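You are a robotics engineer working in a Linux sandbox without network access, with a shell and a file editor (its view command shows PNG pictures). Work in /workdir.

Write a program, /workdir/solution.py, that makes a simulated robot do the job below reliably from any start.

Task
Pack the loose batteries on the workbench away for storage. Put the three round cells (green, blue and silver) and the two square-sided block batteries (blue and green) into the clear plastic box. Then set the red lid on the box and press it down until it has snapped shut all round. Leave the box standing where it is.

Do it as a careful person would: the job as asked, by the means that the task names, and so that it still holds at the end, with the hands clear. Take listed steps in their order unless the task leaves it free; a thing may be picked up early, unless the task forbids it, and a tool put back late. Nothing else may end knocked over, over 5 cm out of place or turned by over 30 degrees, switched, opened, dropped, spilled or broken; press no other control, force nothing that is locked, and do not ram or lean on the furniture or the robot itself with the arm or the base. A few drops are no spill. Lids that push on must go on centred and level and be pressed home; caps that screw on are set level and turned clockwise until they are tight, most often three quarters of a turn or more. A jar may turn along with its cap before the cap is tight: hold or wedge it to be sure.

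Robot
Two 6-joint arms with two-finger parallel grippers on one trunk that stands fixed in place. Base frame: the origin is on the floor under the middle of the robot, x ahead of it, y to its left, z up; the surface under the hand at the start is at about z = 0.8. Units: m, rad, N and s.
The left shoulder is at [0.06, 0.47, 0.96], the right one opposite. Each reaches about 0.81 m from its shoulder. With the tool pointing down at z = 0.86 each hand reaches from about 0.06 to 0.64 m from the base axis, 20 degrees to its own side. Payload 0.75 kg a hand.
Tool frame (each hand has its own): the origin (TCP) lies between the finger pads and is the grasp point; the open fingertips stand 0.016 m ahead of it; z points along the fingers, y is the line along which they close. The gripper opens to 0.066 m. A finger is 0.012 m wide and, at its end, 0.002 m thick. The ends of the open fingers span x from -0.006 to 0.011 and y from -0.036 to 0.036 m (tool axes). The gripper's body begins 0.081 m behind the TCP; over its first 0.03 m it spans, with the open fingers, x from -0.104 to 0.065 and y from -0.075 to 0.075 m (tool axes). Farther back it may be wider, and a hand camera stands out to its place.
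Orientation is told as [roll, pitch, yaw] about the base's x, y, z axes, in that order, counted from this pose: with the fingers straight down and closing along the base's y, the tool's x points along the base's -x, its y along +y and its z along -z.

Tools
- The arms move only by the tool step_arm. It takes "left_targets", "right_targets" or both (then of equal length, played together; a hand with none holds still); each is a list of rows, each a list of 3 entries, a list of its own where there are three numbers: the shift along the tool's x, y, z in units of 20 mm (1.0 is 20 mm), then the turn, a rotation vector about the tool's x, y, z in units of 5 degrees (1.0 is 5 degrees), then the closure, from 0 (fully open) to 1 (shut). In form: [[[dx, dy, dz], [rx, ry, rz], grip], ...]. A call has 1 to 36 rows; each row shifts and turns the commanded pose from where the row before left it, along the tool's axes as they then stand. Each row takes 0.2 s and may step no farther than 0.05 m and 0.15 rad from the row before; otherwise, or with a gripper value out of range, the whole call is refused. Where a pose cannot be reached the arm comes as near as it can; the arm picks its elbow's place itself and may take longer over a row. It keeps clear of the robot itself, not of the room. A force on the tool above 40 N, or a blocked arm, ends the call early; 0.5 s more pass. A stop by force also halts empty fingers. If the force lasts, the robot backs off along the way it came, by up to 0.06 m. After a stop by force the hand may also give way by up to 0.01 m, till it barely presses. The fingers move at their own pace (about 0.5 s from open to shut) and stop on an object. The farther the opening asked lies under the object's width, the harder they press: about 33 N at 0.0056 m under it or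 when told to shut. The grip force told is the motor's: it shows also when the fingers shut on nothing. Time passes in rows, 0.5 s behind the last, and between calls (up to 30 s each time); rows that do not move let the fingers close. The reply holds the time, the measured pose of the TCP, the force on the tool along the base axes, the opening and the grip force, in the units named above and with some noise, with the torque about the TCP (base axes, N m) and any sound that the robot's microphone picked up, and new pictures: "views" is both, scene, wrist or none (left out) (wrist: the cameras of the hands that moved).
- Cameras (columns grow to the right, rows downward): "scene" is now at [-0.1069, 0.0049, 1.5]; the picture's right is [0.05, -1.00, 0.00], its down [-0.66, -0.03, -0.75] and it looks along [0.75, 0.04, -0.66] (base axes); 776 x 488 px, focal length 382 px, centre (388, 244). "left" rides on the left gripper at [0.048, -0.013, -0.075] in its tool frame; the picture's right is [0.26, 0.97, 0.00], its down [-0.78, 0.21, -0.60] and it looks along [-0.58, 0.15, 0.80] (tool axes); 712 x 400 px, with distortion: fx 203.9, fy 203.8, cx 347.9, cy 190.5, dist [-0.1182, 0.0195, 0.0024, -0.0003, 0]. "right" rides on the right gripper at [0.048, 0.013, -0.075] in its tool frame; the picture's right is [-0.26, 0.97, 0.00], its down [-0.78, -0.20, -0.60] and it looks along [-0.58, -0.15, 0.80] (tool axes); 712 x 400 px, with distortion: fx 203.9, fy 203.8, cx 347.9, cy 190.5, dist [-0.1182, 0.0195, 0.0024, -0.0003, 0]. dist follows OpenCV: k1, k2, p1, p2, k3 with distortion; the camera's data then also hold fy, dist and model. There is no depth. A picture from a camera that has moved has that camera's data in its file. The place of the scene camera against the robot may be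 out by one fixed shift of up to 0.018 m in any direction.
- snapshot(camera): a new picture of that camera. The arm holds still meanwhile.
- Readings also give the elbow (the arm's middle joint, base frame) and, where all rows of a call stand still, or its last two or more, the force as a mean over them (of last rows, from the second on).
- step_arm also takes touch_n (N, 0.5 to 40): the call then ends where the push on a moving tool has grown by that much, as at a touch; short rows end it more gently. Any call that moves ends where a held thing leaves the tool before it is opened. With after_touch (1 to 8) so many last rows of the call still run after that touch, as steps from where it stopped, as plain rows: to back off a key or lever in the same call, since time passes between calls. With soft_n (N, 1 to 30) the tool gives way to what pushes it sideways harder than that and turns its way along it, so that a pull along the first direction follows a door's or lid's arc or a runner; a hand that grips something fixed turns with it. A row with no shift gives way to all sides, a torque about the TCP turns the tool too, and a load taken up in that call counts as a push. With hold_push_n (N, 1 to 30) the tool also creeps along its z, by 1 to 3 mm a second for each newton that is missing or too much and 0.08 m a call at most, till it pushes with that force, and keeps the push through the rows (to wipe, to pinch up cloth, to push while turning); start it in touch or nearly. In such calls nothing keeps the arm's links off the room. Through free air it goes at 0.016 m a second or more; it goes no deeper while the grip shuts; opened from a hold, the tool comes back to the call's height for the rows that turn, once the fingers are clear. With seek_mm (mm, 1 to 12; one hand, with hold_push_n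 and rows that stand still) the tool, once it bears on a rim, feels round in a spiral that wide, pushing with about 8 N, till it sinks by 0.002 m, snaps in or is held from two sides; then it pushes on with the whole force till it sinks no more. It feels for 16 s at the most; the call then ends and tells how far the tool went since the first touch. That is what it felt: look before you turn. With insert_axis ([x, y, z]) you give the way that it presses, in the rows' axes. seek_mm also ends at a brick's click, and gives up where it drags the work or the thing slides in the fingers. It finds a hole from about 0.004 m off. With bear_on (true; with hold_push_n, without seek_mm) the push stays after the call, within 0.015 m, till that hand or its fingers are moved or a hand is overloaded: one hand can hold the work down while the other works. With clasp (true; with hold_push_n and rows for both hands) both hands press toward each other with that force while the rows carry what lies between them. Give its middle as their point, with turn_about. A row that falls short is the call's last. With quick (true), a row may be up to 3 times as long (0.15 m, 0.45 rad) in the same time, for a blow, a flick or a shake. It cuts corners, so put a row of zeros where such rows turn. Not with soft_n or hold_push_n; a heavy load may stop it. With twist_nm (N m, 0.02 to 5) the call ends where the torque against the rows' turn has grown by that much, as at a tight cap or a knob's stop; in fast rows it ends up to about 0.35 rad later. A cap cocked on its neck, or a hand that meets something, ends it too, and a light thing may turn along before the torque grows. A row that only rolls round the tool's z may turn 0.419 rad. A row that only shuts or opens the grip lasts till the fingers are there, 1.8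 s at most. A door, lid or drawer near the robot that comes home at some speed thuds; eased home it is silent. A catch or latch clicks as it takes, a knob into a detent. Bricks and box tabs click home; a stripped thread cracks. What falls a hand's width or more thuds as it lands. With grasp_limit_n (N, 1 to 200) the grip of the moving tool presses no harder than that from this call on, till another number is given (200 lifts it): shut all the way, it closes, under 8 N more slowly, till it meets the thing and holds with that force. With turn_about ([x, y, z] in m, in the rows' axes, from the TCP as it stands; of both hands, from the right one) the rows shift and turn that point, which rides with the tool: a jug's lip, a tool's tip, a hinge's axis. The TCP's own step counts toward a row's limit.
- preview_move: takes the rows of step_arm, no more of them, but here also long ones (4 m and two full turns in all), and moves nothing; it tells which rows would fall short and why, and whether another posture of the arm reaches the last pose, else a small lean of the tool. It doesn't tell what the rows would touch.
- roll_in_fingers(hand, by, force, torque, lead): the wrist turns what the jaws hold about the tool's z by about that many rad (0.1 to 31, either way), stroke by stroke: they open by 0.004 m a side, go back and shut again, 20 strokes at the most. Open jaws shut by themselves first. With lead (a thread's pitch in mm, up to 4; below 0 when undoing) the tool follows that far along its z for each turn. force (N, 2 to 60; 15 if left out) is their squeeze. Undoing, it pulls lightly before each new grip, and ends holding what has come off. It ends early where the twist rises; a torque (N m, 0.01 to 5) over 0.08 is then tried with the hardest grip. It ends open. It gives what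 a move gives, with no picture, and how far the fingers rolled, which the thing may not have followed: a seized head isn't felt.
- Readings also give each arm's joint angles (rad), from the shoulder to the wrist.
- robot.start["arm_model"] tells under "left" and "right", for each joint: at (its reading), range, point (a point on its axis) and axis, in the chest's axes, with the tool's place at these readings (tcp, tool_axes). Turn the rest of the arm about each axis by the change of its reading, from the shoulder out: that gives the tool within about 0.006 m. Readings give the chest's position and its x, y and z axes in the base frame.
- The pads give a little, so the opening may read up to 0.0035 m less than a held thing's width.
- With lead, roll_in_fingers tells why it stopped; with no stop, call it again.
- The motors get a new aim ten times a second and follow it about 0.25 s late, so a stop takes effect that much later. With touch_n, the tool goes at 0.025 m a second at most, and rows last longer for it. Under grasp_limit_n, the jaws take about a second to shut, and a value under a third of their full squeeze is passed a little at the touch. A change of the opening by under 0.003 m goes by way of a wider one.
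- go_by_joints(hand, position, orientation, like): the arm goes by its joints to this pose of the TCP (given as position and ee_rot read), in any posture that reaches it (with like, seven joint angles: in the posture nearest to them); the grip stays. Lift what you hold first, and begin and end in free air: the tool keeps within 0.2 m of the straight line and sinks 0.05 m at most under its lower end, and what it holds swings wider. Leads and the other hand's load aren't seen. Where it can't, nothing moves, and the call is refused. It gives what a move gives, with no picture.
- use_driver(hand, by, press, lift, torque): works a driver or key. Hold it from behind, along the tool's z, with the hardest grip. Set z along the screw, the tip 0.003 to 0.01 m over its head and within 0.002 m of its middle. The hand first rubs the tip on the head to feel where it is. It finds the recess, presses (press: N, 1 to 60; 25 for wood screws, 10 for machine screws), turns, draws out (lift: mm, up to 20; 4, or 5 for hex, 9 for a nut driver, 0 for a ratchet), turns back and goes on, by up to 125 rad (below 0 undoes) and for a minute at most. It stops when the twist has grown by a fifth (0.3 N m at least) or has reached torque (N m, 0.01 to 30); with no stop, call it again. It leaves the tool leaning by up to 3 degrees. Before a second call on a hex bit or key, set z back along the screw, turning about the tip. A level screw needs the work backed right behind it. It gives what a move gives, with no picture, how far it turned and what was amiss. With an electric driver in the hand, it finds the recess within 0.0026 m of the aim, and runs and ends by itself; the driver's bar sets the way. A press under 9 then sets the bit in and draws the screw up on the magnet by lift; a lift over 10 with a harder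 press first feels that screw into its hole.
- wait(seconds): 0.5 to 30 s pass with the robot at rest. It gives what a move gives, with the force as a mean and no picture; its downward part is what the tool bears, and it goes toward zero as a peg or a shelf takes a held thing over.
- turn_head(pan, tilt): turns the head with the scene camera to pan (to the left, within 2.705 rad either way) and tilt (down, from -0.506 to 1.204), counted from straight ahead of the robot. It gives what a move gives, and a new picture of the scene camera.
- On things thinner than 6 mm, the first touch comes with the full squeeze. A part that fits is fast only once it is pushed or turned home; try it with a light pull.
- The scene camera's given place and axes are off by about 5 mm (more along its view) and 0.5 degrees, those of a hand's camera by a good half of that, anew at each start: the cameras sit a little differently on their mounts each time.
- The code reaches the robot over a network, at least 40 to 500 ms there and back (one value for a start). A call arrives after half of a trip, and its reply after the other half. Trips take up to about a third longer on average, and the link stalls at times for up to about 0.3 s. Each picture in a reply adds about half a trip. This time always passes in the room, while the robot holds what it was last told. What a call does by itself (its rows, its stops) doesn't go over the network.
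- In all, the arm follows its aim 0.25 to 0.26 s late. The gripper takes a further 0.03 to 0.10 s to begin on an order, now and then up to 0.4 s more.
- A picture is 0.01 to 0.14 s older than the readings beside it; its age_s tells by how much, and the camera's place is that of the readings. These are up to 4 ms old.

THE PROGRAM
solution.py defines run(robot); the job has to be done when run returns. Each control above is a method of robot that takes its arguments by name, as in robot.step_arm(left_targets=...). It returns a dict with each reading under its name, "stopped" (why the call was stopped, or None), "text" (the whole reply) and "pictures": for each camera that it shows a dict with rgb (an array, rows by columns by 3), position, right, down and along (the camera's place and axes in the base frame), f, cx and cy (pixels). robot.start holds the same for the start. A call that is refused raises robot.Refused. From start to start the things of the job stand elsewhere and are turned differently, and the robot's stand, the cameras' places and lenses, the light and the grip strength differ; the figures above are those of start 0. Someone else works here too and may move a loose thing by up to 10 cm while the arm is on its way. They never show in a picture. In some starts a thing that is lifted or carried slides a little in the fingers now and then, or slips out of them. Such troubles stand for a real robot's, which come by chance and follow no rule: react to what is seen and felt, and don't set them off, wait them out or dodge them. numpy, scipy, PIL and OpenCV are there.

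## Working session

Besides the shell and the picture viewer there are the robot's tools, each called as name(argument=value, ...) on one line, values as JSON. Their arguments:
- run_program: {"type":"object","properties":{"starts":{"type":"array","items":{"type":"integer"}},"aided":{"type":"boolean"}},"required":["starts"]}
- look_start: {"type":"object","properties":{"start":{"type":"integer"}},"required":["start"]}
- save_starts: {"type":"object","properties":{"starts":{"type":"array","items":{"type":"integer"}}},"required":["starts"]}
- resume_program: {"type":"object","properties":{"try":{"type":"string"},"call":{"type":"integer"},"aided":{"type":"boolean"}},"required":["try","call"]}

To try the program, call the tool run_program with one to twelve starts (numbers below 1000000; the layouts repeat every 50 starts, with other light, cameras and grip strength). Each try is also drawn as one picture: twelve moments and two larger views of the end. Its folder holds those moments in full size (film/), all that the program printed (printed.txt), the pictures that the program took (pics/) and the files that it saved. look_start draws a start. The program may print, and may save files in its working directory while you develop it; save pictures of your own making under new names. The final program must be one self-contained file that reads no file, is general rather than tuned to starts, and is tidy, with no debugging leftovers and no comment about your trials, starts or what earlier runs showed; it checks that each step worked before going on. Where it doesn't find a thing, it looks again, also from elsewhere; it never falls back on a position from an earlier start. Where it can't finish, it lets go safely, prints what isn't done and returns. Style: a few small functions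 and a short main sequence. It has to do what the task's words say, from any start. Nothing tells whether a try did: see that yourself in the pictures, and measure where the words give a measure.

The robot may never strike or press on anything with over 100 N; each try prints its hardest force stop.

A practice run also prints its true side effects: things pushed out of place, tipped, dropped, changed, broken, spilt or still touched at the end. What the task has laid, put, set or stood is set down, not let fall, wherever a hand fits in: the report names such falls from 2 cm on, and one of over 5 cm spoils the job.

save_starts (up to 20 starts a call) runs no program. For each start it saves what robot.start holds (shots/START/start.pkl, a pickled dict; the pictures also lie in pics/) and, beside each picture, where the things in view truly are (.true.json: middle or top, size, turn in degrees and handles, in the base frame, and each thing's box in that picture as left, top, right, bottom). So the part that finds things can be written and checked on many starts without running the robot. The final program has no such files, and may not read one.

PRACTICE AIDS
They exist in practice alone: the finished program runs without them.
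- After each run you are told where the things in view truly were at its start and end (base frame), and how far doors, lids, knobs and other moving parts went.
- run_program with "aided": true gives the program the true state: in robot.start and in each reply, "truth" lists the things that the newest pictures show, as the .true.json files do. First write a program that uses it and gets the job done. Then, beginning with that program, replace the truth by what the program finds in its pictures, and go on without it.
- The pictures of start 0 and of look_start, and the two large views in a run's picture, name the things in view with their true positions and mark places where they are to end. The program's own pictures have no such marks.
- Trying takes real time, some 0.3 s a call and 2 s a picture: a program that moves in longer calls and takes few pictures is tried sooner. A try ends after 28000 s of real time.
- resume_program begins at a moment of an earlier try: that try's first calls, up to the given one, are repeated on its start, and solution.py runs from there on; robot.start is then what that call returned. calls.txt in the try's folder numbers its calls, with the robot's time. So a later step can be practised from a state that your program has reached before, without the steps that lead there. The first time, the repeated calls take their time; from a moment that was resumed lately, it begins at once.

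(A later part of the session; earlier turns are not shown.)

View /workdir/v/a.png

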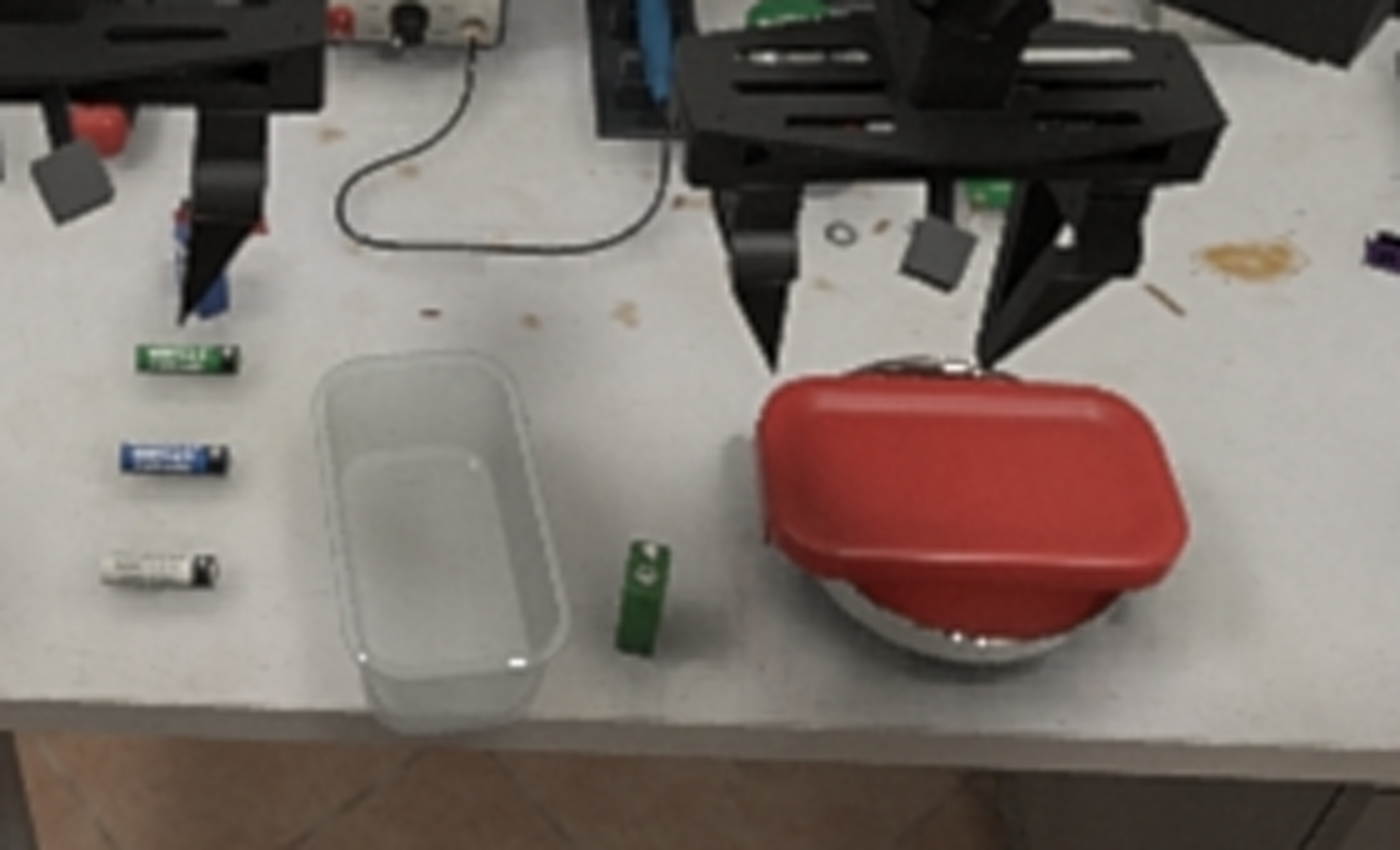

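View /workdir/v/b.png

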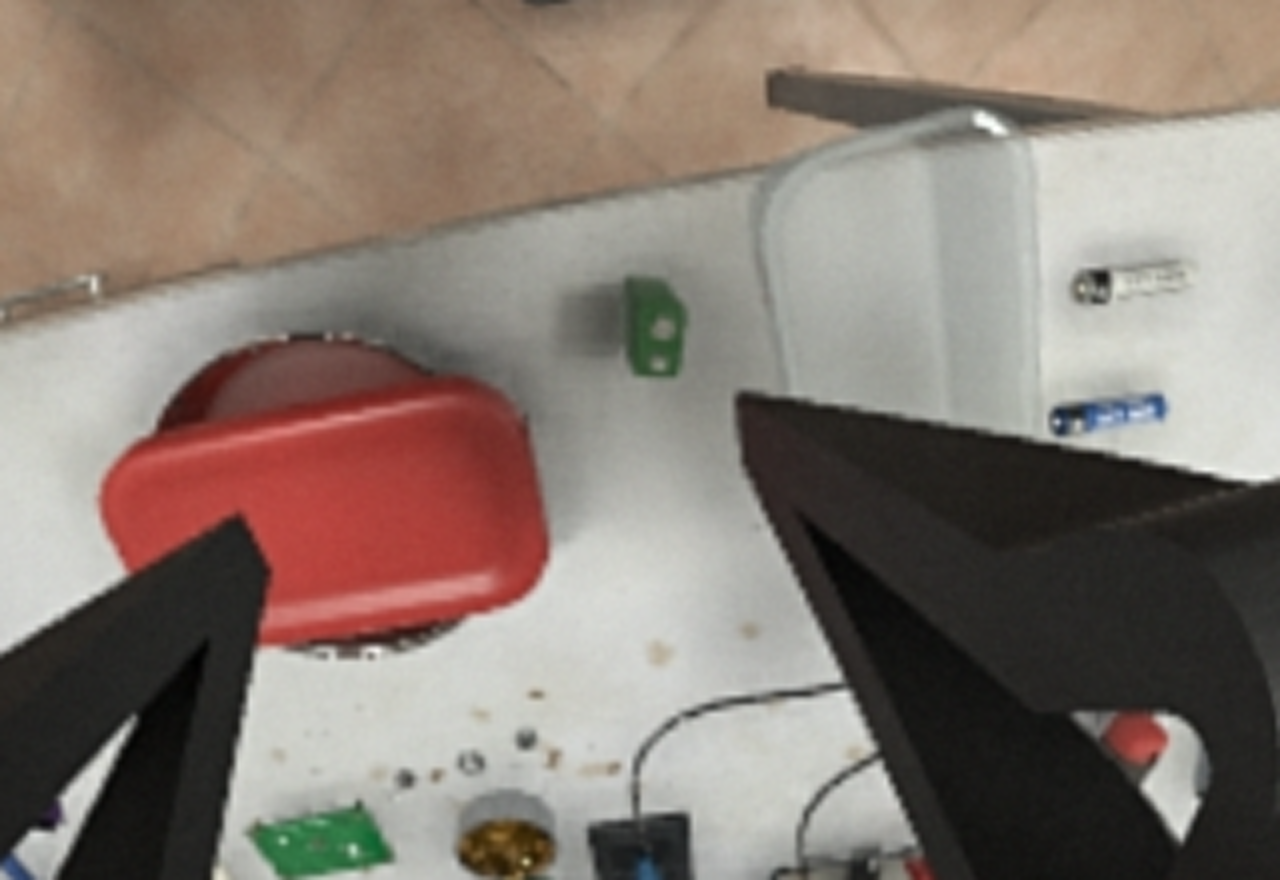

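View /workdir/v/c.png

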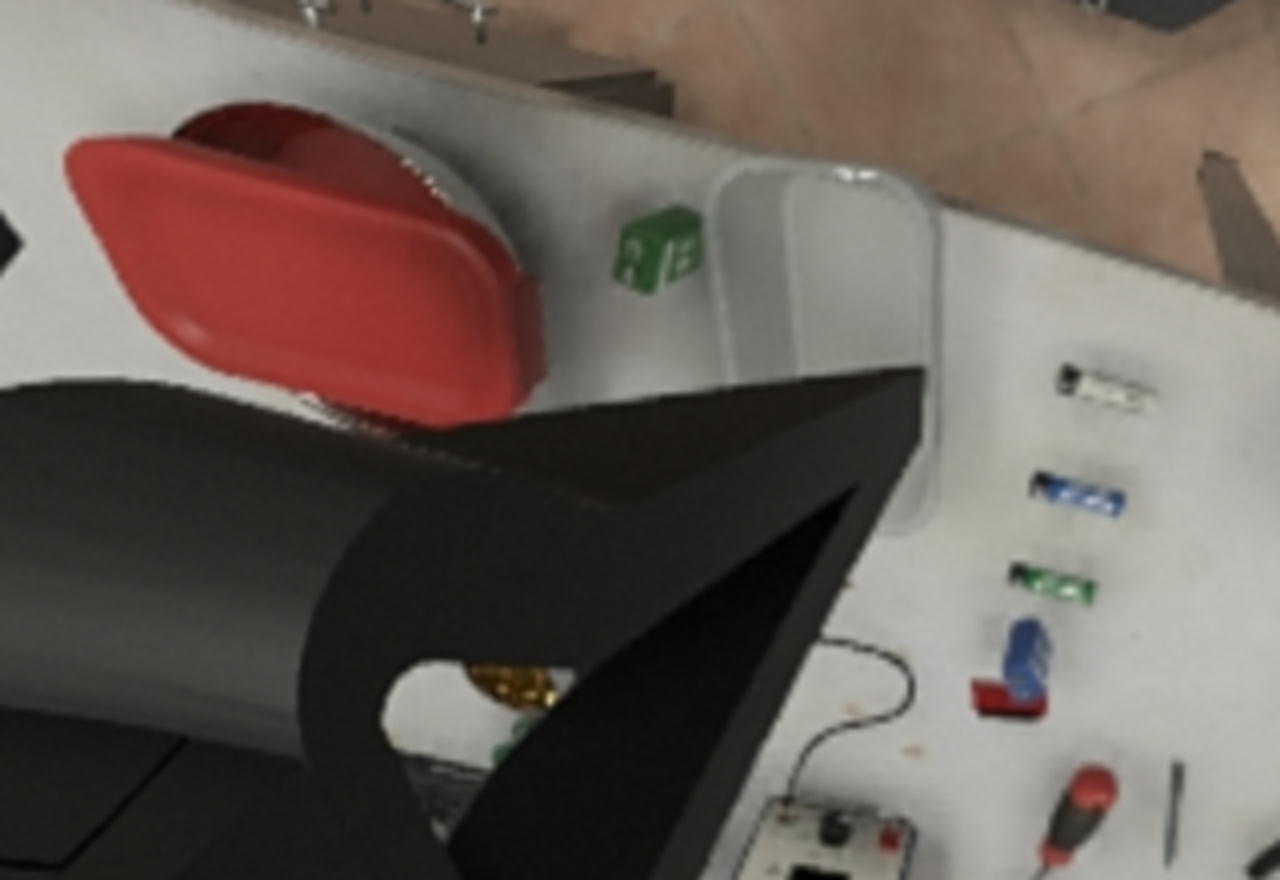

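```bash
cd /workdir && cat > kin.py <<'E'
import numpy as np
from scipy.spatial.transform import Rotation as Rot
R_DOWN=np.diag([-1.,1.,-1.])
def rv(v): return Rot.from_rotvec(v).as_matrix()
def lg(R): return Rot.from_matrix(R).as_rotvec()
def rz(a): return rv([0,0,a])
def read_pose(r,h):
    return np.array(r[h+'_position'],float), Rot.from_euler('xyz',r[h+'_ee_rot']).as_matrix()@R_DOWN
class Chain:
    def __init__(s,start,h):
        m=start['arm_model'][h]; k=[0,1,3,4,5,6]
        A=np.array(start['chest axes']).T; c=np.array(start['chest position'])
        s.at=np.array(m['at'])[k]; s.ax=np.array(m['axis'])[k]@A.T; s.ax/=np.linalg.norm(s.ax,axis=1)[:,None]
        s.pt=np.array(m['point'])[k]@A.T+c; s.rng=np.array(m['range'])[k]
        s.tcp=A@m['tcp']+c; s.R=Rot.from_matrix(A@np.array(m['tool_axes']).T).as_matrix()
    def fk(s,q,full=False):
        R=np.eye(3);t=np.zeros(3);ax=[];pt=[]
        for i in range(6):
            ax.append(R@s.ax[i]);pt.append(R@s.pt[i]+t)
            Ri=rv(s.ax[i]*(q[i]-s.at[i]))
            t=t+R@(s.pt[i]-Ri@s.pt[i]);R=R@Ri
        p=R@s.tcp+t
        if full:
            ax=np.array(ax);pt=np.array(pt)
            return p,R@s.R,np.vstack([np.cross(ax,p-pt).T,ax.T]),pt
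        return p,R@s.R
    def ik(s,p,R,q0,it=60):
        q=np.array(q0,float)
        for _ in range(it):
            pp,RR,J,_=s.fk(q,True)
            e=np.r_[p-pp,0.2*lg(R@RR.T)]
            if np.linalg.norm(e)<1e-4: return q,True
            J=J.copy();J[3:]*=0.2
            d=J.T@np.linalg.solve(J@J.T+1e-4*np.eye(6),e)
            q=np.clip(q+d*min(1,0.4/np.abs(d).max()),s.rng[:,0],s.rng[:,1])
        return q,False
def q6(r,h): return np.array(r[h+'_joint angles'])[[0,1,3,4,5,6]]
def frame(z,y):
    z=np.array(z,float);z/=np.linalg.norm(z);y=np.array(y,float);y=y-z*(y@z);y/=np.linalg.norm(y)
    return np.c_[np.cross(y,z),y,z]
E
python3 -c "
from kin import *
import pickle
for s in (0,1,8):
  d=pickle.load(open(f'shots/{s}/start.pkl','rb'))
  d0=pickle.load(open(f'shots/0/start.pkl','rb'))
  for h in ('left','right'):
    c=Chain(d0,h);p,R=c.fk(q6(d,h));p2,R2=read_pose(d,h)
    pic=d['pictures'][h];C=np.c_[pic['right'],pic['down'],pic['along']]
    print((p-p2).round(4),lg(R@R2.T).round(4),(R2.T@(pic['position']-p2)).round(4),(R2.T@C).T.round(3).tolist())
"
cat > solution.py <<'E'
import sys,os,pickle,time
sys.path.insert(0,'/workdir')
import numpy as np
def run(robot):
    print(os.getcwd(), [m for m in dir(robot) if not m.startswith('_')])
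    from kin import read_pose
    print({k:v for k,v in robot.start.items() if k not in('pictures','arm_model','text')})
    def show(r): print(r['time'],r['right_position'],r['right_ee_rot'],r['right_contact_force'],r['right_joint angles'],r['right_width'],r['stopped'])
    Z=[0,0,0]
    for rows in ([[Z,Z,0]],[[Z,Z,0]],[[[0,0,1],Z,0]]*3,[[Z,Z,0]]*2,[[Z,Z,0]]*2,[[[0,0,-1],Z,0]]*3,[[Z,Z,0]]*2,[[[0,-1,0],Z,0]]*5,[[Z,Z,0]]*2,[[[0,.05,0],Z,0]],[[[0,.05,0],Z,0]],[[[0,.05,0],Z,0]],[[[0,.05,0],Z,0]],[[[0,.05,0],Z,0]],[[[0,.05,0],Z,0]],[[[0,0,.05],Z,0]],[[[0,0,.05],Z,0]],[[[0,0,.05],Z,0]],[[[0,0,.05],Z,0]],[[[0,0,.05],Z,0]],[[[0,0,.05],Z,0.5]],[[Z,Z,1]]):
        t=time.time();r=robot.step_arm(right_targets=rows);print(rows[0],len(rows),round(time.time()-t,2));show(r)
    print(r['text']);print(r.keys())
    t=time.time();r=robot.snapshot(camera='right');print(time.time()-t,r.keys(),r['text'])
    r=robot.preview_move(right_targets=[[[-30,0,0],Z,0]]);print(r)
    r=robot.turn_head(pan=0,tilt=1.0);print(r['text'])
E
```

```text
[-0.0001 -0.0003 -0.0002] [-0.001   0.001   0.0011] [ 0.0482 -0.0133 -0.0741] [[0.256, 0.967, 0.002], [-0.776, 0.207, -0.596], [-0.577, 0.151, 0.803]]
[ 0.0001 -0.0001  0.0004] [ 0.0006 -0.0005  0.0009] [ 0.048   0.0123 -0.0747] [[-0.256, 0.967, 0.002], [-0.776, -0.204, -0.597], [-0.577, -0.154, 0.802]]
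[-0.0004 -0.0001 -0.0002] [ 0.001   0.0011 -0.0013] [ 0.0486 -0.0125 -0.074 ] [[0.257, 0.966, -0.001], [-0.776, 0.205, -0.596], [-0.576, 0.154, 0.803]]
[ 0.      0.0002 -0.0007] [-0.0006  0.0008 -0.0019] [ 0.0485  0.0128 -0.0748] [[-0.256, 0.967, -0.001], [-0.777, -0.206, -0.595], [-0.576, -0.151, 0.804]]
[ 0.0005 -0.0003 -0.0003] [0.0005 0.0012 0.0001] [ 0.0477 -0.0133 -0.0738] [[0.258, 0.966, 0.0], [-0.776, 0.207, -0.595], [-0.575, 0.153, 0.803]]
[ 0.0004 -0.0001  0.0002] [ 0.0004 -0.0012  0.0005] [ 0.0479  0.0128 -0.0749] [[-0.254, 0.967, -0.0], [-0.776, -0.204, -0.596], [-0.577, -0.151, 0.803]]
```

run_program(starts=[0], aided=true)

```text
start 0: the program ran to its end; ended at 21 s after 25 calls; force stops 0; side effects: none; picture: runs/003_start0/film.png
truly, at the start (base frame, m): green rechargeable cell middle [0.5, 0.1, 0.807], turned 0.0 degrees; clear spares box middle [0.382, -0.017, 0.83], turned -171.0 degrees; blue rechargeable cell middle [0.44, 0.1, 0.807], turned 0.0 degrees; silver rechargeable cell middle [0.38, 0.1, 0.807], turned 0.0 degrees; block battery middle [0.545, 0.098, 0.824], turned -146.0 degrees; block battery middle [0.363, -0.104, 0.824], turned 168.0 degrees; lid middle [0.41, -0.24, 0.85], turned -90.0 degrees; steel parts dish middle [0.41, -0.24, 0.821], turned -90.0 degrees; soldering iron cord middle [0.628, -0.045, 0.808]; brass wool tip cleaner middle [0.66, -0.215, 0.814], turned -90.0 degrees; red spare board middle [0.6, 0.095, 0.804], turned -79.0 degrees; circuit board with a cold joint middle [0.65, -0.33, 0.806], turned -84.0 degrees
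truly, at the end (base frame, m): green rechargeable cell middle [0.5, 0.1, 0.807], turned 0.0 degrees; clear spares box middle [0.382, -0.017, 0.83], turned -171.0 degrees; blue rechargeable cell middle [0.44, 0.1, 0.807], turned 0.0 degrees; silver rechargeable cell middle [0.38, 0.1, 0.807], turned 0.0 degrees; block battery middle [0.545, 0.098, 0.824], turned -146.0 degrees; block battery middle [0.363, -0.104, 0.824], turned 168.0 degrees; lid middle [0.41, -0.24, 0.85], turned -90.0 degrees; steel parts dish middle [0.41, -0.24, 0.821], turned -90.0 degrees; brass wool tip cleaner middle [0.66, -0.215, 0.814], turned -90.0 degrees; circuit board with a cold joint middle [0.65, -0.33, 0.806], turned -84.0 degrees; soldering iron cord middle [0.628, -0.045, 0.808]; red spare board middle [0.6, 0.095, 0.804], turned -79.0 degrees
5, 0.1, 0.807], 'size': [0.014, 0.014, 0.05], 'yaw': 0.0, 'tilt': 90, 'foot_top_z': [0.8, 0.813]}, {'name': 'clear spares box', 'centre': [0.382, -0.017, 0.83], 'size': [0.162, 0.09, 0.061], 'yaw': -171.0, 'tilt': 0, 'foot_top_z': [0.8, 0.861]}, {'name': 'blue rechargeable cell', 'centre': [0.44, 0.1, 0.807], 'size': [0.014, 0.014, 0.05], 'yaw': 0.0, 'tilt': 90, 'foot_top_z': [0.8, 0.813]}, {'name': 'silver rechargeable cell', 'centre': [0.38, 0.1, 0.807], 'size': [0.014, 0.014, 0.05], 'yaw': 0.0, 'tilt': 90, 'foot_top_z': [0.8, 0.813]}, {'name': 'block battery', 'centre': [0.545, 0.098, 0.824], 'size': [0.026, 0.018, 0.048], 'yaw': -146.0, 'tilt': 0, 'foot_top_z': [0.8, 0.848]}, {'name': 'block battery', 'centre': [0.363, -0.104, 0.824], 'size': [0.026, 0.018, 0.048], 'yaw': 168.0, 'tilt': 0, 'foot_top_z': [0.8, 0.848]}, {'name': 'lid', 'centre': [0.41, -0.24, 0.85], 'size': [0.17, 0.098, 0.017], 'yaw': -90.0, 'tilt': 0, 'foot_top_z': [0.842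, 0.859]}, {'name': 'steel parts dish', 'centre': [0.41, -0.24, 0.821], 'size': [0.15, 0.146, 0.042], 'yaw': -90.0, 'tilt': 0, 'foot_top_z': [0.8, 0.842]}, {'name': 'brass wool tip cleaner', 'centre': [0.66, -0.215, 0.814], 'size': [0.062, 0.06, 0.029], 'yaw': -90.0, 'tilt': 0, 'foot_top_z': [0.8, 0.829]}, {'name': 'circuit board with a cold joint', 'centre': [0.65, -0.33, 0.806], 'size': [0.08, 0.055, 0.012], 'yaw': -84.0, 'tilt': 0, 'foot_top_z': [0.8, 0.812]}, {'name': 'soldering iron cord', 'centre': [0.628, -0.045, 0.808], 'corners': [[0.731, -0.036, 0.822], [0.599, 0.032, 0.802], [0.586, -0.092, 0.802], [0.66, -0.135, 0.838]], 'top_z': 0.838}, {'name': 'red spare board', 'centre': [0.6, 0.095, 0.804], 'size': [0.048, 0.026, 0.009], 'yaw': -79.0, 'tilt': 0, 'foot_top_z': [0.8, 0.809]}], 'pictures': {}}
time: 21.0
left_position: [0.2743, 0.0941, 1.1063]
left_ee_rot: [0.007, 0.005, -0.002]
left_contact_force: [-0.8, 1.8, -0.8]
left_torque: [-0.09, -0.05, -0.03]
left_width: 0.066
left_grip_force: 0.0
left_joint angles: [1.052, 0.295, 0.0, 1.018, 0.002, 1.838, 1.051]
left_elbow: [0.1322, 0.3449, 1.23]
right_position: [0.3187, -0.2497, 1.042]
right_ee_rot: [-0.004, 0.007, 0.0]
right_contact_force: [5.2, 3.0, 4.9]
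right_torque: [-0.17, 0.37, 0.05]
right_width: 0.0
right_grip_force: 25.7
right_joint angles: [0.705, -0.059, 0.0, 1.7, 0.002, 1.508, 0.705]
right_elbow: [0.0921, -0.443, 1.2629]
chest position: [0.0001, 0.0, 0.9599]
chest axes: [[1.0, 0.0, 0.0], [0.0, 1.0, 0.0], [0.0, 0.0, 1.0]]
head pan, tilt: [-0.002, 1.0]
```

```bash
cd /workdir && ls -R runs/003_start0 | head -40; cut -c1-700 runs/003_start0/printed.txt; cat runs/003_start0/calls.txt | cut -c1-200 | head
```

```text
runs/003_start0:
calls.txt
film
film.png
pics
printed.txt
solution.py

runs/003_start0/film:
00_0s.png
01_0s.png
02_6s.png
03_6s.png
04_12s.png
05_12s.png
06_17s.png
07_17s.png
08_21s.png
09_21s.png
10_21s.png
11_21s.png

runs/003_start0/pics:
000_left.json
000_left.png
000_right.json
000_right.png
000_scene.json
000_scene.png
026_right.json
026_right.png
028_scene.json
028_scene.png
/workdir/runs/003_start0 ['Refused', 'start']
{'stopped': None, 'time': 0.0, 'left_position': [0.2744, 0.0944, 1.1052], 'left_ee_rot': [0.009, 0.005, -0.002], 'left_contact_force': [-0.1, -0.4, 0.4], 'left_torque': [0.04, 0.01, 0.03], 'left_width': 0.066, 'left_grip_force': 0.0, 'left_joint angles': [1.052, 0.295, 0.0, 1.023, 0.002, 1.834, 1.051], 'left_elbow': [0.1322, 0.3449, 1.23], 'right_position': [0.3178, -0.1562, 1.0472], 'right_ee_rot': [-0.007, 0.005, 0.0], 'right_contact_force': [-0.5, 0.7, -0.1], 'right_torque': [0.0, -0.05, 0.02], 'right_width': 0.066, 'right_grip_force': 0.1, 'right_joint angles': [0.883, 0.164, 0.0, 1.403, 0.0, 1.583, 0.881], 'right_elbow': [0.128, -0.3871, 1.246], 'chest position': [0.0001, 0.0, 0.9599], 
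[[0, 0, 0], [0, 0, 0], 0] 1 1.07
0.9 [0.3178, -0.1561, 1.0471] [-0.007, 0.005, 0.002] [4.8, 3.8, 2.9] [0.883, 0.164, 0.0, 1.405, 0.0, 1.583, 0.881] 0.066 None
[[0, 0, 0], [0, 0, 0], 0] 1 0.64
1.7 [0.3178, -0.1561, 1.047] [-0.007, 0.005, 0.002] [2.9, 4.9, 4.1] [0.883, 0.164, 0.0, 1.405, 0.0, 1.583, 0.881] 0.066 None
[[0, 0, 1], [0, 0, 0], 0] 3 0.84
2.9 [0.3169, -0.1572, 0.9943] [0.002, -0.002, 0.002] [0.1, 1.3, 5.8] [0.883, 0.168, 0.0, 1.576, 0.0, 1.395, 0.881] 0.066 None
[[0, 0, 0], [0, 0, 0], 0] 2 0.93
3.8 [0.3167, -0.1571, 0.9935] [0.002, -0.002, 0.002] [1.1, 1.4, 5.7] [0.883, 0.168, 0.0, 1.58, 0.0, 1.393, 0.881] 0.066 None
[[0, 0, 0], [0, 0, 0], 0] 2 0.89
4.7 [0.3166, -0.1572, 0.9933] [0.002, -0.002, 0.002] [0.5, 0.7, 6.2] [0.883, 0.168, 0.0, 1.58, 0.0, 1.393, 0.881] 0.066 None
[[0, 0, -1], [0, 0, 0], 0] 3 1.03
5.9 [0.3166, -0.1573, 1.0395] [-0.018, 0.014, 0.002] [-3.4, -3.8, -6.4] [0.885, 0.169, 0.0, 1.424, 0.0, 1.573, 0.881] 0.066 None
[[0, 0, 0], [0, 0, 0], 0] 2 1.31
6.8 [0.3167, -0.1572, 1.041] [-0.018, 0.014, 0.002] [-2.9, -3.3, -8.4] [0.883, 0.169, 0.0, 1.419, 0.0, 1.576, 0.881] 0.066 None
[[0, -1, 0], [0, 0, 0], 0] 5 1.05
8.4 [0.3195, -0.255, 1.0451] [-0.017, 0.019, 0.002] [10.6, 10.0, 5.0] [0.691, -0.056, 0.0, 1.686, 0.0, 1.538, 0.689] 0.066 None
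[[0, 0, 0], [0, 0, 0], 0] 2 0.57
9.3 [0.3196, -0.2557, 1.0451] [-0.017, 0.019, 0.002] [10.8, 10.1, 4.0] [0.689, -0.058, 0.0, 1.688, 0.0, 1.536, 0.688] 0.066 None
[[0, 0.05, 0], [0, 0, 0], 0] 1 0.49
10.1 [0.3196, -0.2557, 1.0451] [-0.016, 0.019, 0.002] [9.1, 8.1, 4.2] [0.689, -0.058, 0.0, 1.689, 0.0, 1.536, 0.688] 0.066 None
[[0, 0.05, 0], [0, 0, 0], 0] 1 0.48
10.8 [0.32, -0.2554, 1.0451] [-0.014, 0.018, 0.002] [6.5, 5.1, 1.8] [0.689, -0.058, 0.0, 1.689, 0.0, 1.534, 0.688] 0.066 None
[[0, 0.05, 0], [0, 0, 0], 0] 1 0.49
11.5 [0.3193, -0.2546, 1.045] [-0.014, 0.018, 0.002] [5.1, 2.5, 1.5] [0.693, -0.058, 0.0, 1.689, 0.0, 1.532, 0.691] 0.066 None
[[0, 0.05, 0], [0, 0, 0], 0] 1 0.98
12.3 [0.319, -0.2541, 1.0451] [-0.014, 0.018, 0.002] [3.1, 0.4, -1.9] [0.695, -0.058, 0.0, 1.689, 0.0, 1.532, 0.693] 0.066 None
[[0, 0.05, 0], [0, 0, 0], 0] 1 0.47
13.0 [0.3188, -0.2536, 1.0454] [-0.014, 0.016, 0.002] [1.7, -0.6, -2.4] [0.696, -0.058, 0.0, 1.689, 0.0, 1.532, 0.695] 0.066 None
[[0, 0.05, 0], [0, 0, 0], 0] 1 0.47
13.8 [0.3185, -0.2532, 1.0457] [-0.014, 0.016, 0.002] [-3.6, -4.4, -6.1] [0.698, -0.058, 0.0, 1.688, 0.0, 1.532, 0.696] 0.066 None
[[0, 0, 0.05], [0, 0, 0], 0] 1 0.48
14.5 [0.3176, -0.2521, 1.0455] [-0.012, 0.016, 0.0] [-0.6, -2.3, -1.7] [0.702, -0.058, 0.0, 1.688, 0.0, 1.532, 0.7] 0.066 None
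[[0, 0, 0.05], [0, 0, 0], 0] 1 0.46
15.2 [0.318, -0.2517, 1.0455] [-0.011, 0.012, 0.002] [1.6, -0.4, 1.2] [0.702, -0.058, 0.0, 1.688, 0.0, 1.529, 0.7] 0.066 None
[[0, 0, 0.05], [0, 0, 0], 0] 1 0.47
16.0 [0.3187, -0.2505, 1.0455] [-0.007, 0.009, 0.0] [6.1, 4.8, 4.9] [0.703, -0.058, 0.0, 1.688, 0.0, 1.524, 0.702] 0.066 None
[[0, 0, 0.05], [0, 0, 0], 0] 1 0.48
16.7 [0.3188, -0.2504, 1.0453] [-0.007, 0.007, 0.0] [5.7, 3.9, 5.0] [0.703, -0.058, 0.0, 1.688, 0.0, 1.522, 0.702] 0.066 None
[[0, 0, 0.05], [0, 0, 0], 0] 1 0.99
17.5 [0.319, -0.2502, 1.0446] [-0.005, 0.005, 0.0] [5.2, 4.0, 5.6] [0.703, -0.058, 0.0, 1.691, 0.0, 1.517, 0.702] 0.066 None
[[0, 0, 0.05], [0, 0, 0], 0.5] 1 0.69
18.7 [0.3187, -0.2495, 1.0423] [-0.005, 0.005, 0.0] [4.1, 3.4, 3.6] [0.707, -0.059, 0.0, 1.698, -0.002, 1.51, 0.705] 0.0329 None
[[0, 0, 0], [0, 0, 0], 1] 1 0.58
19.7 [0.3188, -0.2496, 1.0421] [-0.004, 0.007, 0.0] [5.3, 3.3, 5.0] [0.705, -0.059, 0.0, 1.7, 0.002, 1.51, 0.705] 0.0 None
time: 19.7
left_position: [0.2743, 0.0941, 1.1063]
left_ee_rot: [0.007, 0.005, -0.002]
left_contact_force: [-0.2, 1.9, -0.9]
left_mean force: [-0.98, 2.24, -1.62]
left_torque: [-0.13, -0.1, -0.02]
left_width: 0.066
left_grip_force: 0.0
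left_joint angles: [1.052, 0.295, 0.0, 1.018, 0.002, 1.838, 1.051]
left_elbow: [0.1322, 0.3449, 1.23]
right_position: [0.3188, -0.2496, 1.0421]
right_ee_rot: [-0.004, 0.007, 0.0]
right_contact_force: [5.3, 3.3, 5.0]
right_mean force: [3.89, 3.47, 4.35]
right_torque: [-0.19, 0.39, 0.03]
right_width: 0.0
right_grip_force: 25.8
right_joint angles: [0.705, -0.059, 0.0, 1.7, 0.002, 1.51, 0.705]
right_elbow: [0.0921, -0.443, 1.2629]
right joints allow a turn about the tool's z of: [2.269, -3.665]
chest position: [0.0001, 0.0, 0.9599]
chest axes: [[1.0, 0.0, 0.0], [0.0, 1.0, 0.0], [0.0, 0.0, 1.0]]
head pan, tilt: [0.047, 0.723]
dict_keys(['stopped', 'text', 'time', 'left_position', 'left_ee_rot', 'left_contact_force', 'left_mean force', 'left_torque', 'left_width', 'left_grip_force', 'left_joint angles', 'left_elbow', 'right_position', 'right_ee_rot', 'right_contact_force', 'right_mean force', 'right_torque', 'right_width', 'right_grip_force', 'right_joint angles', 'right_elbow', "right joints allow a turn about the tool's z of", 'chest position', 'chest axes', 'head pan, tilt', 'truth', 'pictures'])
1.0088701248168945 dict_keys(['stopped', 'text', 'taken', 'truth', 'pictures']) taken
{'stopped': None, 'text': 'right hand would fall short: row 1 (row 1: the arm is stretched; short by 0.37 m and 0.0 rad; no clear posture reaches the last pose from here)', 'right hand would fall short': 'row 1 (row 1: the arm is stretched; short by 0.37 m and 0.0 rad; no clear posture reaches the last pose from here)', 'truth': [{'name': 'green rechargeable cell', 'centre': [0.5, 0.1, 0.807], 'size': [0.014, 0.014, 0.05], 'yaw': 0.0, 'tilt': 90, 'foot_top_z': [0.8, 0.813]}, {'name': 'clear spares box', 'centre': [0.382, -0.017, 0.83], 'size': [0.162, 0.09, 0.061], 'yaw': -171.0, 'tilt': 0, 'foot_top_z':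 [0.8, 0.861]}, {'name': 'blue rechargeable cell', 'centre': [0.44, 0.1, 0.807], 'size': 
time: 21.0
left_position: [0.2743, 0.0941, 1.1063]
left_ee_rot: [0.007, 0.005, -0.002]
left_contact_force: [-0.8, 1.8, -0.8]
left_torque: [-0.09, -0.05, -0.03]
left_width: 0.066
left_grip_force: 0.0
left_joint angles: [1.052, 0.295, 0.0, 1.018, 0.002, 1.838, 1.051]
left_elbow: [0.1322, 0.3449, 1.23]
right_position: [0.3187, -0.2497, 1.042]
right_ee_rot: [-0.004, 0.007, 0.0]
right_contact_force: [5.2, 3.0, 4.9]
right_torque: [-0.17, 0.37, 0.05]
right_width: 0.0
right_grip_force: 25.7
right_joint angles: [0.705, -0.059, 0.0, 1.7, 0.002, 1.508, 0.705]
right_elbow: [0.0921, -0.443, 1.2629]
chest position: [0.0001, 0.0, 0.9599]
chest axes: [[1.0, 0.0, 0.0], [0.0, 1.0, 0.0], [0.0, 0.0, 1.0]]
head pan, tilt: [-0.002, 1.0]
1 0.9 s step_arm
2 1.7 s step_arm
3 2.9 s step_arm
4 3.8 s step_arm
5 4.7 s step_arm
6 5.9 s step_arm
7 6.8 s step_arm
8 8.4 s step_arm
9 9.3 s step_arm
10 10.1 s step_arm
```

View /workdir/runs/003_start0/film.png

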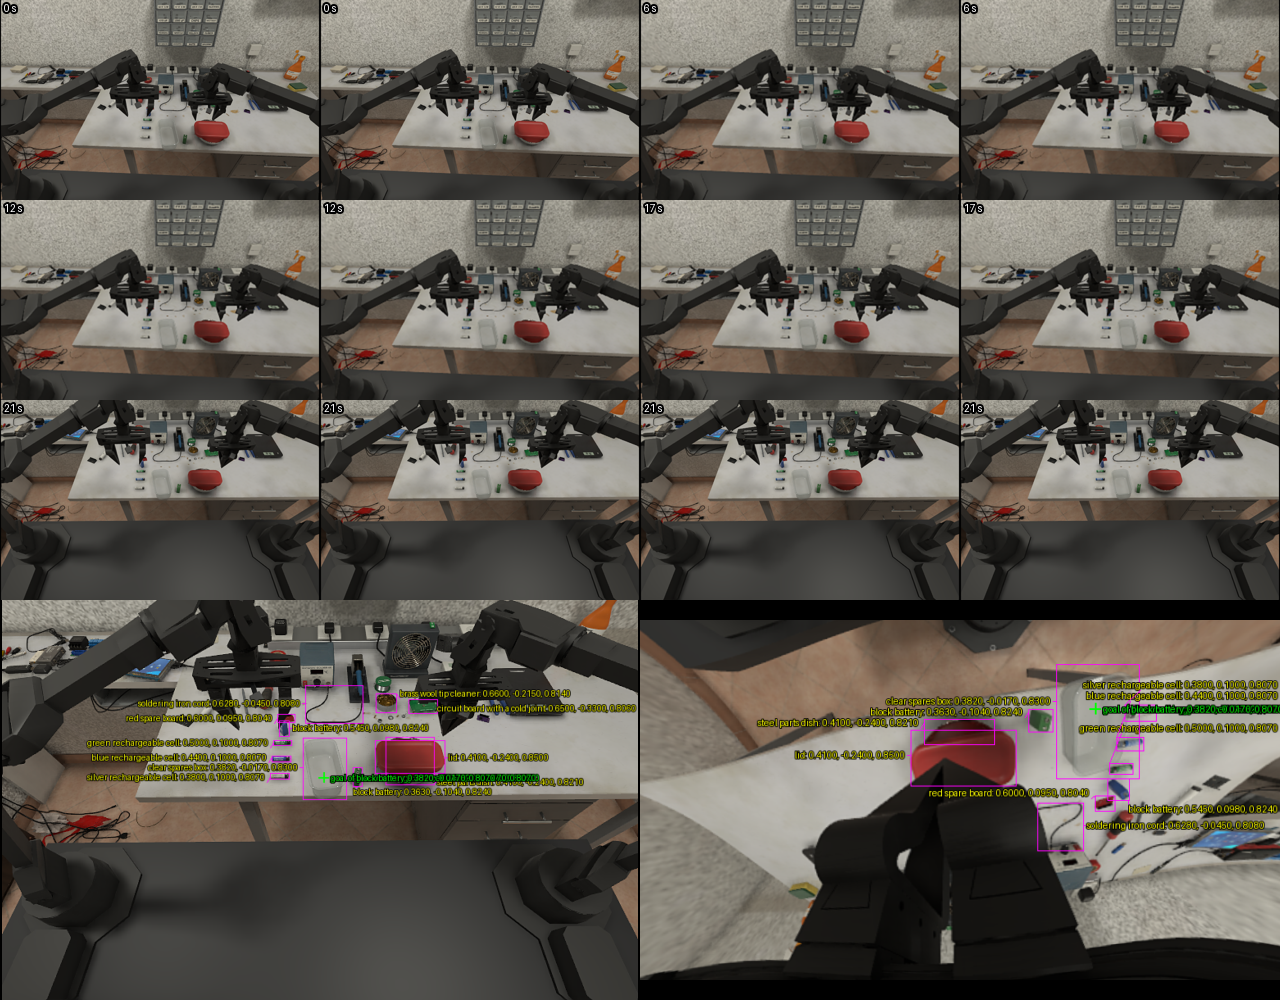

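```bash
cd /workdir && cat > dev.py <<'E'
import numpy as np,pickle
from kin import *
np.set_printoptions(precision=4,suppress=True,linewidth=200)
LOG=[]
class Arm:
    def __init__(s,robot,h):
        s.robot=robot;s.h=h;s.r=robot.start;s.p,s.R=read_pose(s.r,h);s.g=1-s.r[h+'_width']/0.066
        if s.r[h+'_grip_force']>3: s.g=1
        s.g=min(1,max(0,s.g))
        s.chain=Chain(pickle.load(open('/workdir/shots/0/start.pkl','rb')),h)
    def pose(s): return read_pose(s.r,s.h)
    def rows(s,p,R,g,step=0.04,turn=0.14):
        p=np.array(p,float);w=lg(s.R.T@R);d=p-s.p
        n=max(1,int(np.ceil(max(np.linalg.norm(d)/step,np.linalg.norm(w)/turn))))
        out=[]
        for i in range(n):
            out.append([(s.R.T@d/n/0.02).tolist(),(np.degrees(w/n)/5).tolist(),float(g)]);s.R=s.R@rv(w/n)
        s.p=p;s.g=g
        return out
    def send(s,rows,**k):
        for i in range(0,len(rows),36):
            s.r=s.robot.step_arm(**{s.h+'_targets':rows[i:i+36]},**k)
            if s.r['stopped']: break
        return s.r
    def go(s,p=None,R=None,g=None,step=0.04,say=True,**k):
        r=s.send(s.rows(s.p if p is None else p,s.R if R is None else R,s.g if g is None else g,step),**k)
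        if say: s.say()
        return r
    def exact(s,p,R=None,n=2):
        R=s.R if R is None else R;p=np.array(p,float)
        for i in range(n):
            pp,RR=s.pose()
            s.go(s.p+0.9*(p-pp),rv(0.9*lg(R@RR.T))@s.R)
    def say(s,tag=''):
        p,R=s.pose();r=s.r;h=s.h
        extra=[l for l in r['text'].split('\n') if not l.startswith(('time','left_','right_','chest','head','left joints','right joints'))]
        print(tag,h[0],r['time'],'p',p,'e',((p-s.p)*1e3).round(1),np.degrees(lg(R@s.R.T)).round(1),'F',r[h+'_contact_force'],'q',q6(r,h).round(2),'w',r[h+'_width'],r[h+'_grip_force'],r['stopped'] or '',extra or '')
    def joints(s,p,R,like=None):
        e=Rot.from_matrix(R@R_DOWN.T).as_euler('xyz')
        k={} if like is None else dict(like=[like[0],like[1],0,*like[2:]])
        s.r=s.robot.go_by_joints(hand=s.h,position=list(map(float,p)),orientation=e.tolist(),**k);s.p=np.array(p,float);s.R=R;s.say('J')
def snap(robot,cam,r,tag=''):
    o=robot.snapshot(camera=cam)
    LOG.append(dict(cam=cam,pic=o['pictures'][cam],r={k:v for k,v in r.items() if k!='pictures'},truth=o.get('truth'),tag=tag))
    pickle.dump(LOG,open('log.pkl','wb'))
    return o
def aim(az,lean,roll=0):
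    """tool leaning by lean from straight down toward azimuth az; roll 0: camera on the upper/outer side"""
    return rz(az)@rv([0,-lean,0])@np.diag([1.,-1,-1])@rz(roll)
E
cat > solution.py <<'E'
import sys
sys.path.insert(0,'/workdir')
from dev import *
D=np.radians
def run(robot):
    L,A=Arm(robot,'left'),Arm(robot,'right')
    L.go([0.3,0.42,1.05],R_DOWN);A.go([0.3,-0.45,1.05],R_DOWN)
    r=robot.turn_head(pan=0,tilt=0.9);snap(robot,'scene',r)
    for p,R in [([0.41,-0.24,0.98],R_DOWN),([0.40,-0.24,0.90],R_DOWN),([0.41,-0.30,0.90],rz(D(90))@R_DOWN),([0.41,-0.36,0.86],rz(D(90))@R_DOWN),([0.41,-0.345,0.83],rz(D(90))@R_DOWN),([0.41,-0.35,0.92],rz(D(90))@R_DOWN),
                ([0.3,-0.24,0.92],R_DOWN),([0.31,-0.24,0.83],R_DOWN),([0.3,-0.24,0.95],R_DOWN),([0.41,-0.2,0.95],rz(D(-90))@R_DOWN),([0.42,-0.14,0.90],rz(D(-90))@R_DOWN),([0.43,-0.135,0.84],rz(D(-90))@R_DOWN),([0.43,-0.135,0.95],rz(D(-90))@R_DOWN),([0.36,-0.02,0.95],R_DOWN),([0.37,-0.02,0.90],R_DOWN)]:
        A.go(p,R);snap(robot,'right',A.r)
    snap(robot,'scene',A.r)
    A.go([0.3,-0.05,1.0],R_DOWN)
    L.go([0.3,0.1,0.97],rz(D(-90))@R_DOWN);snap(robot,'left',L.r)
    L.go([0.3,0.04,0.97],rz(D(-90))@R_DOWN);
    A.go([0.3,-0.12,1.0],R_DOWN);snap(robot,'left',A.r)
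    A.go([0.3,-0.15,1.0],rz(D(90))@R_DOWN);snap(robot,'left',A.r)
    A.go(g=1);snap(robot,'left',A.r)
    A.go([0.15,-0.1,1.2],rv([0,D(-45),0])@R_DOWN);snap(robot,'scene',A.r)
    A.go([0.15,-0.1,1.2],rv([0,D(-45),0])@rz(D(90))@R_DOWN);snap(robot,'scene',A.r)
E
```

```text
(no output)
```

run_program(starts=[0], aided=true)

```text
start 0: the program ran to its end; ended at 49 s after 49 calls; force stops 2, the hardest at 41 N; side effects: none; picture: runs/004_start0/film.png
truly, at the start (base frame, m): green rechargeable cell middle [0.5, 0.1, 0.807], turned 0.0 degrees; clear spares box middle [0.382, -0.017, 0.83], turned -171.0 degrees; blue rechargeable cell middle [0.44, 0.1, 0.807], turned 0.0 degrees; silver rechargeable cell middle [0.38, 0.1, 0.807], turned 0.0 degrees; block battery middle [0.545, 0.098, 0.824], turned -146.0 degrees; block battery middle [0.363, -0.104, 0.824], turned 168.0 degrees; lid middle [0.41, -0.24, 0.85], turned -90.0 degrees; steel parts dish middle [0.41, -0.24, 0.821], turned -90.0 degrees; soldering iron cord middle [0.628, -0.045, 0.808]; brass wool tip cleaner middle [0.66, -0.215, 0.814], turned -90.0 degrees; red spare board middle [0.6, 0.095, 0.804], turned -79.0 degrees; circuit board with a cold joint middle [0.65, -0.33, 0.806], turned -84.0 degrees
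truly, at the end (base frame, m): green rechargeable cell middle [0.5, 0.1, 0.807], turned 0.0 degrees; clear spares box middle [0.382, -0.017, 0.83], turned -171.0 degrees; blue rechargeable cell middle [0.44, 0.1, 0.807], turned 0.0 degrees; silver rechargeable cell middle [0.38, 0.1, 0.807], turned 0.0 degrees; block battery middle [0.545, 0.098, 0.824], turned -146.0 degrees; block battery middle [0.363, -0.104, 0.824], turned 168.0 degrees; red spare board middle [0.6, 0.095, 0.804], turned -79.0 degrees; soldering iron cord middle [0.628, -0.045, 0.808]; lid middle [0.414, -0.252, 0.854], turned -93.0 degrees; steel parts dish middle [0.41, -0.24, 0.821], turned -90.0 degrees; touch stylus middle [0.681, 0.231, 0.804], turned 104.0 degrees; cross screwdriver middle [0.74, 0.155, 0.815], turned -6.0 degrees; marker pen middle [0.66, 0.33, 0.809], turned -20.0 degrees; black spare board middle [0.595, 0.405, 0.804], turned -116.0 degrees; heat dial middle [0.73, 0.0, 0.83], turned to -125.0 degrees (shut -125.0, open 125.0)
truly, parts that move: heat dial turns from -125 (shut) to 125 (open) degrees: -125 at the start, -125 to -125 on the way, -125 at the end; soldering station switch turns from -10 (shut) to 10 (open) degrees: -10 at the start, -10 to -10 on the way, -10 at the end
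1 1.44 2.3 ] w 0.066 0.1  
 r 30.1 p [ 0.3614 -0.0215  0.9527] e [ 1.4 -1.5  2.7] [-0.1 -0.1 -0.4] F [-12.8, -21.0, -5.4] q [ 0.98  0.71  0.85 -0.    1.58  0.99] w 0.066 0.1  
 r 31.1 p [ 0.3695 -0.0185  0.9094] e [-0.5  1.5  9.4] [ 0.4 -0.3  0.1] F [1.9, 4.4, 4.6] q [0.97 0.75 0.93 0.   1.46 0.97] w 0.066 0.0  
 r 32.6 p [ 0.3034 -0.0493  0.9875] e [  3.4   0.7 -12.5] [-1.   0.5  0.1] F [10.8, 18.3, 2.2] q [1.04 0.48 1.14 0.   1.55 1.04] w 0.066 0.0  
 l 36.0 p [0.3216 0.1238 0.9823] e [21.6 23.8 12.3] [-0.2 -1.2  6.6] F [0.7, -0.8, -0.1] q [ 0.93  0.26  1.48 -0.02  1.38 -0.52] w 0.066 0.1 stopped in row 12 (left hand): the force on the tool passed its limit at 40 N (the readings are from after the stop) (hand on the other arm); the commanded pose is now the measured one ['stops so far: 1, the hardest at 40 N', 'stopped in row 12 (left hand): the force on the tool passed its limit at 40 N (the readings are from after the stop) (hand on the other arm); the commanded pose is now the measured one']
 l 37.2 p [0.343  0.1074 0.9869] e [43.  67.4 16.9] [ 0.9 -1.6  9.3] F [9.7, -11.1, 7.5] q [ 0.92  0.36  1.32 -0.03  1.46 -0.48] w 0.066 0.0 stopped in row 2 (left hand): the force on the tool passed its limit at 41 N (the readings are from after the stop) (hand on the other arm); the commanded pose is now the measured one ['stops so far: 2, the hardest at 41 N', 'stopped in row 2 (left hand): the force on the tool passed its limit at 41 N (the readings are from after the stop) (hand on the other arm); the commanded pose is now the measured one']
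 r 38.1 p [ 0.3218 -0.1429  0.9838] e [ 21.8 -22.9 -16.2] [-4.7  0.9 -4.6] F [10.3, 14.9, 2.8] q [ 0.91  0.27  1.46 -0.03  1.48  1.  ] w 0.066 0.1  ['stops so far: 2, the hardest at 41 N']
 r 41.2 p [ 0.3199 -0.1757  0.9886] e [ 19.9 -25.7 -11.4] [-4.6  0.9 -4.5] F [11.4, 14.1, 2.8] q [ 0.87  0.18  1.58 -0.04  1.45 -0.62] w 0.066 0.1  ['stops so far: 2, the hardest at 41 N']
 r 42.4 p [ 0.3199 -0.1761  0.9887] e [ 19.9 -26.1 -11.3] [-4.6  0.7 -4.4] F [5.9, 6.9, -1.8] q [ 0.87  0.18  1.58 -0.04  1.45 -0.62] w 0.0 25.9  ['stops so far: 2, the hardest at 41 N']
 r 45.8 p [ 0.1718 -0.1029  1.1936] e [21.8 -2.9 -6.4] [-3.8 -0.1 -4.1] F [2.9, -12.3, -8.7] q [ 1.65  0.14  1.15 -0.83  1.92  1.41] w 0.0 25.9  ['stops so far: 2, the hardest at 41 N']
 r 48.9 p [ 0.1718 -0.1028  1.1933] e [21.8 -2.8 -6.7] [-3.5 -0.4 -4.6] F [-2.3, 2.9, 3.7] q [ 1.65  0.14  1.15 -0.84  1.92 -0.15] w 0.0 25.5  ['stops so far: 2, the hardest at 41 N']
```

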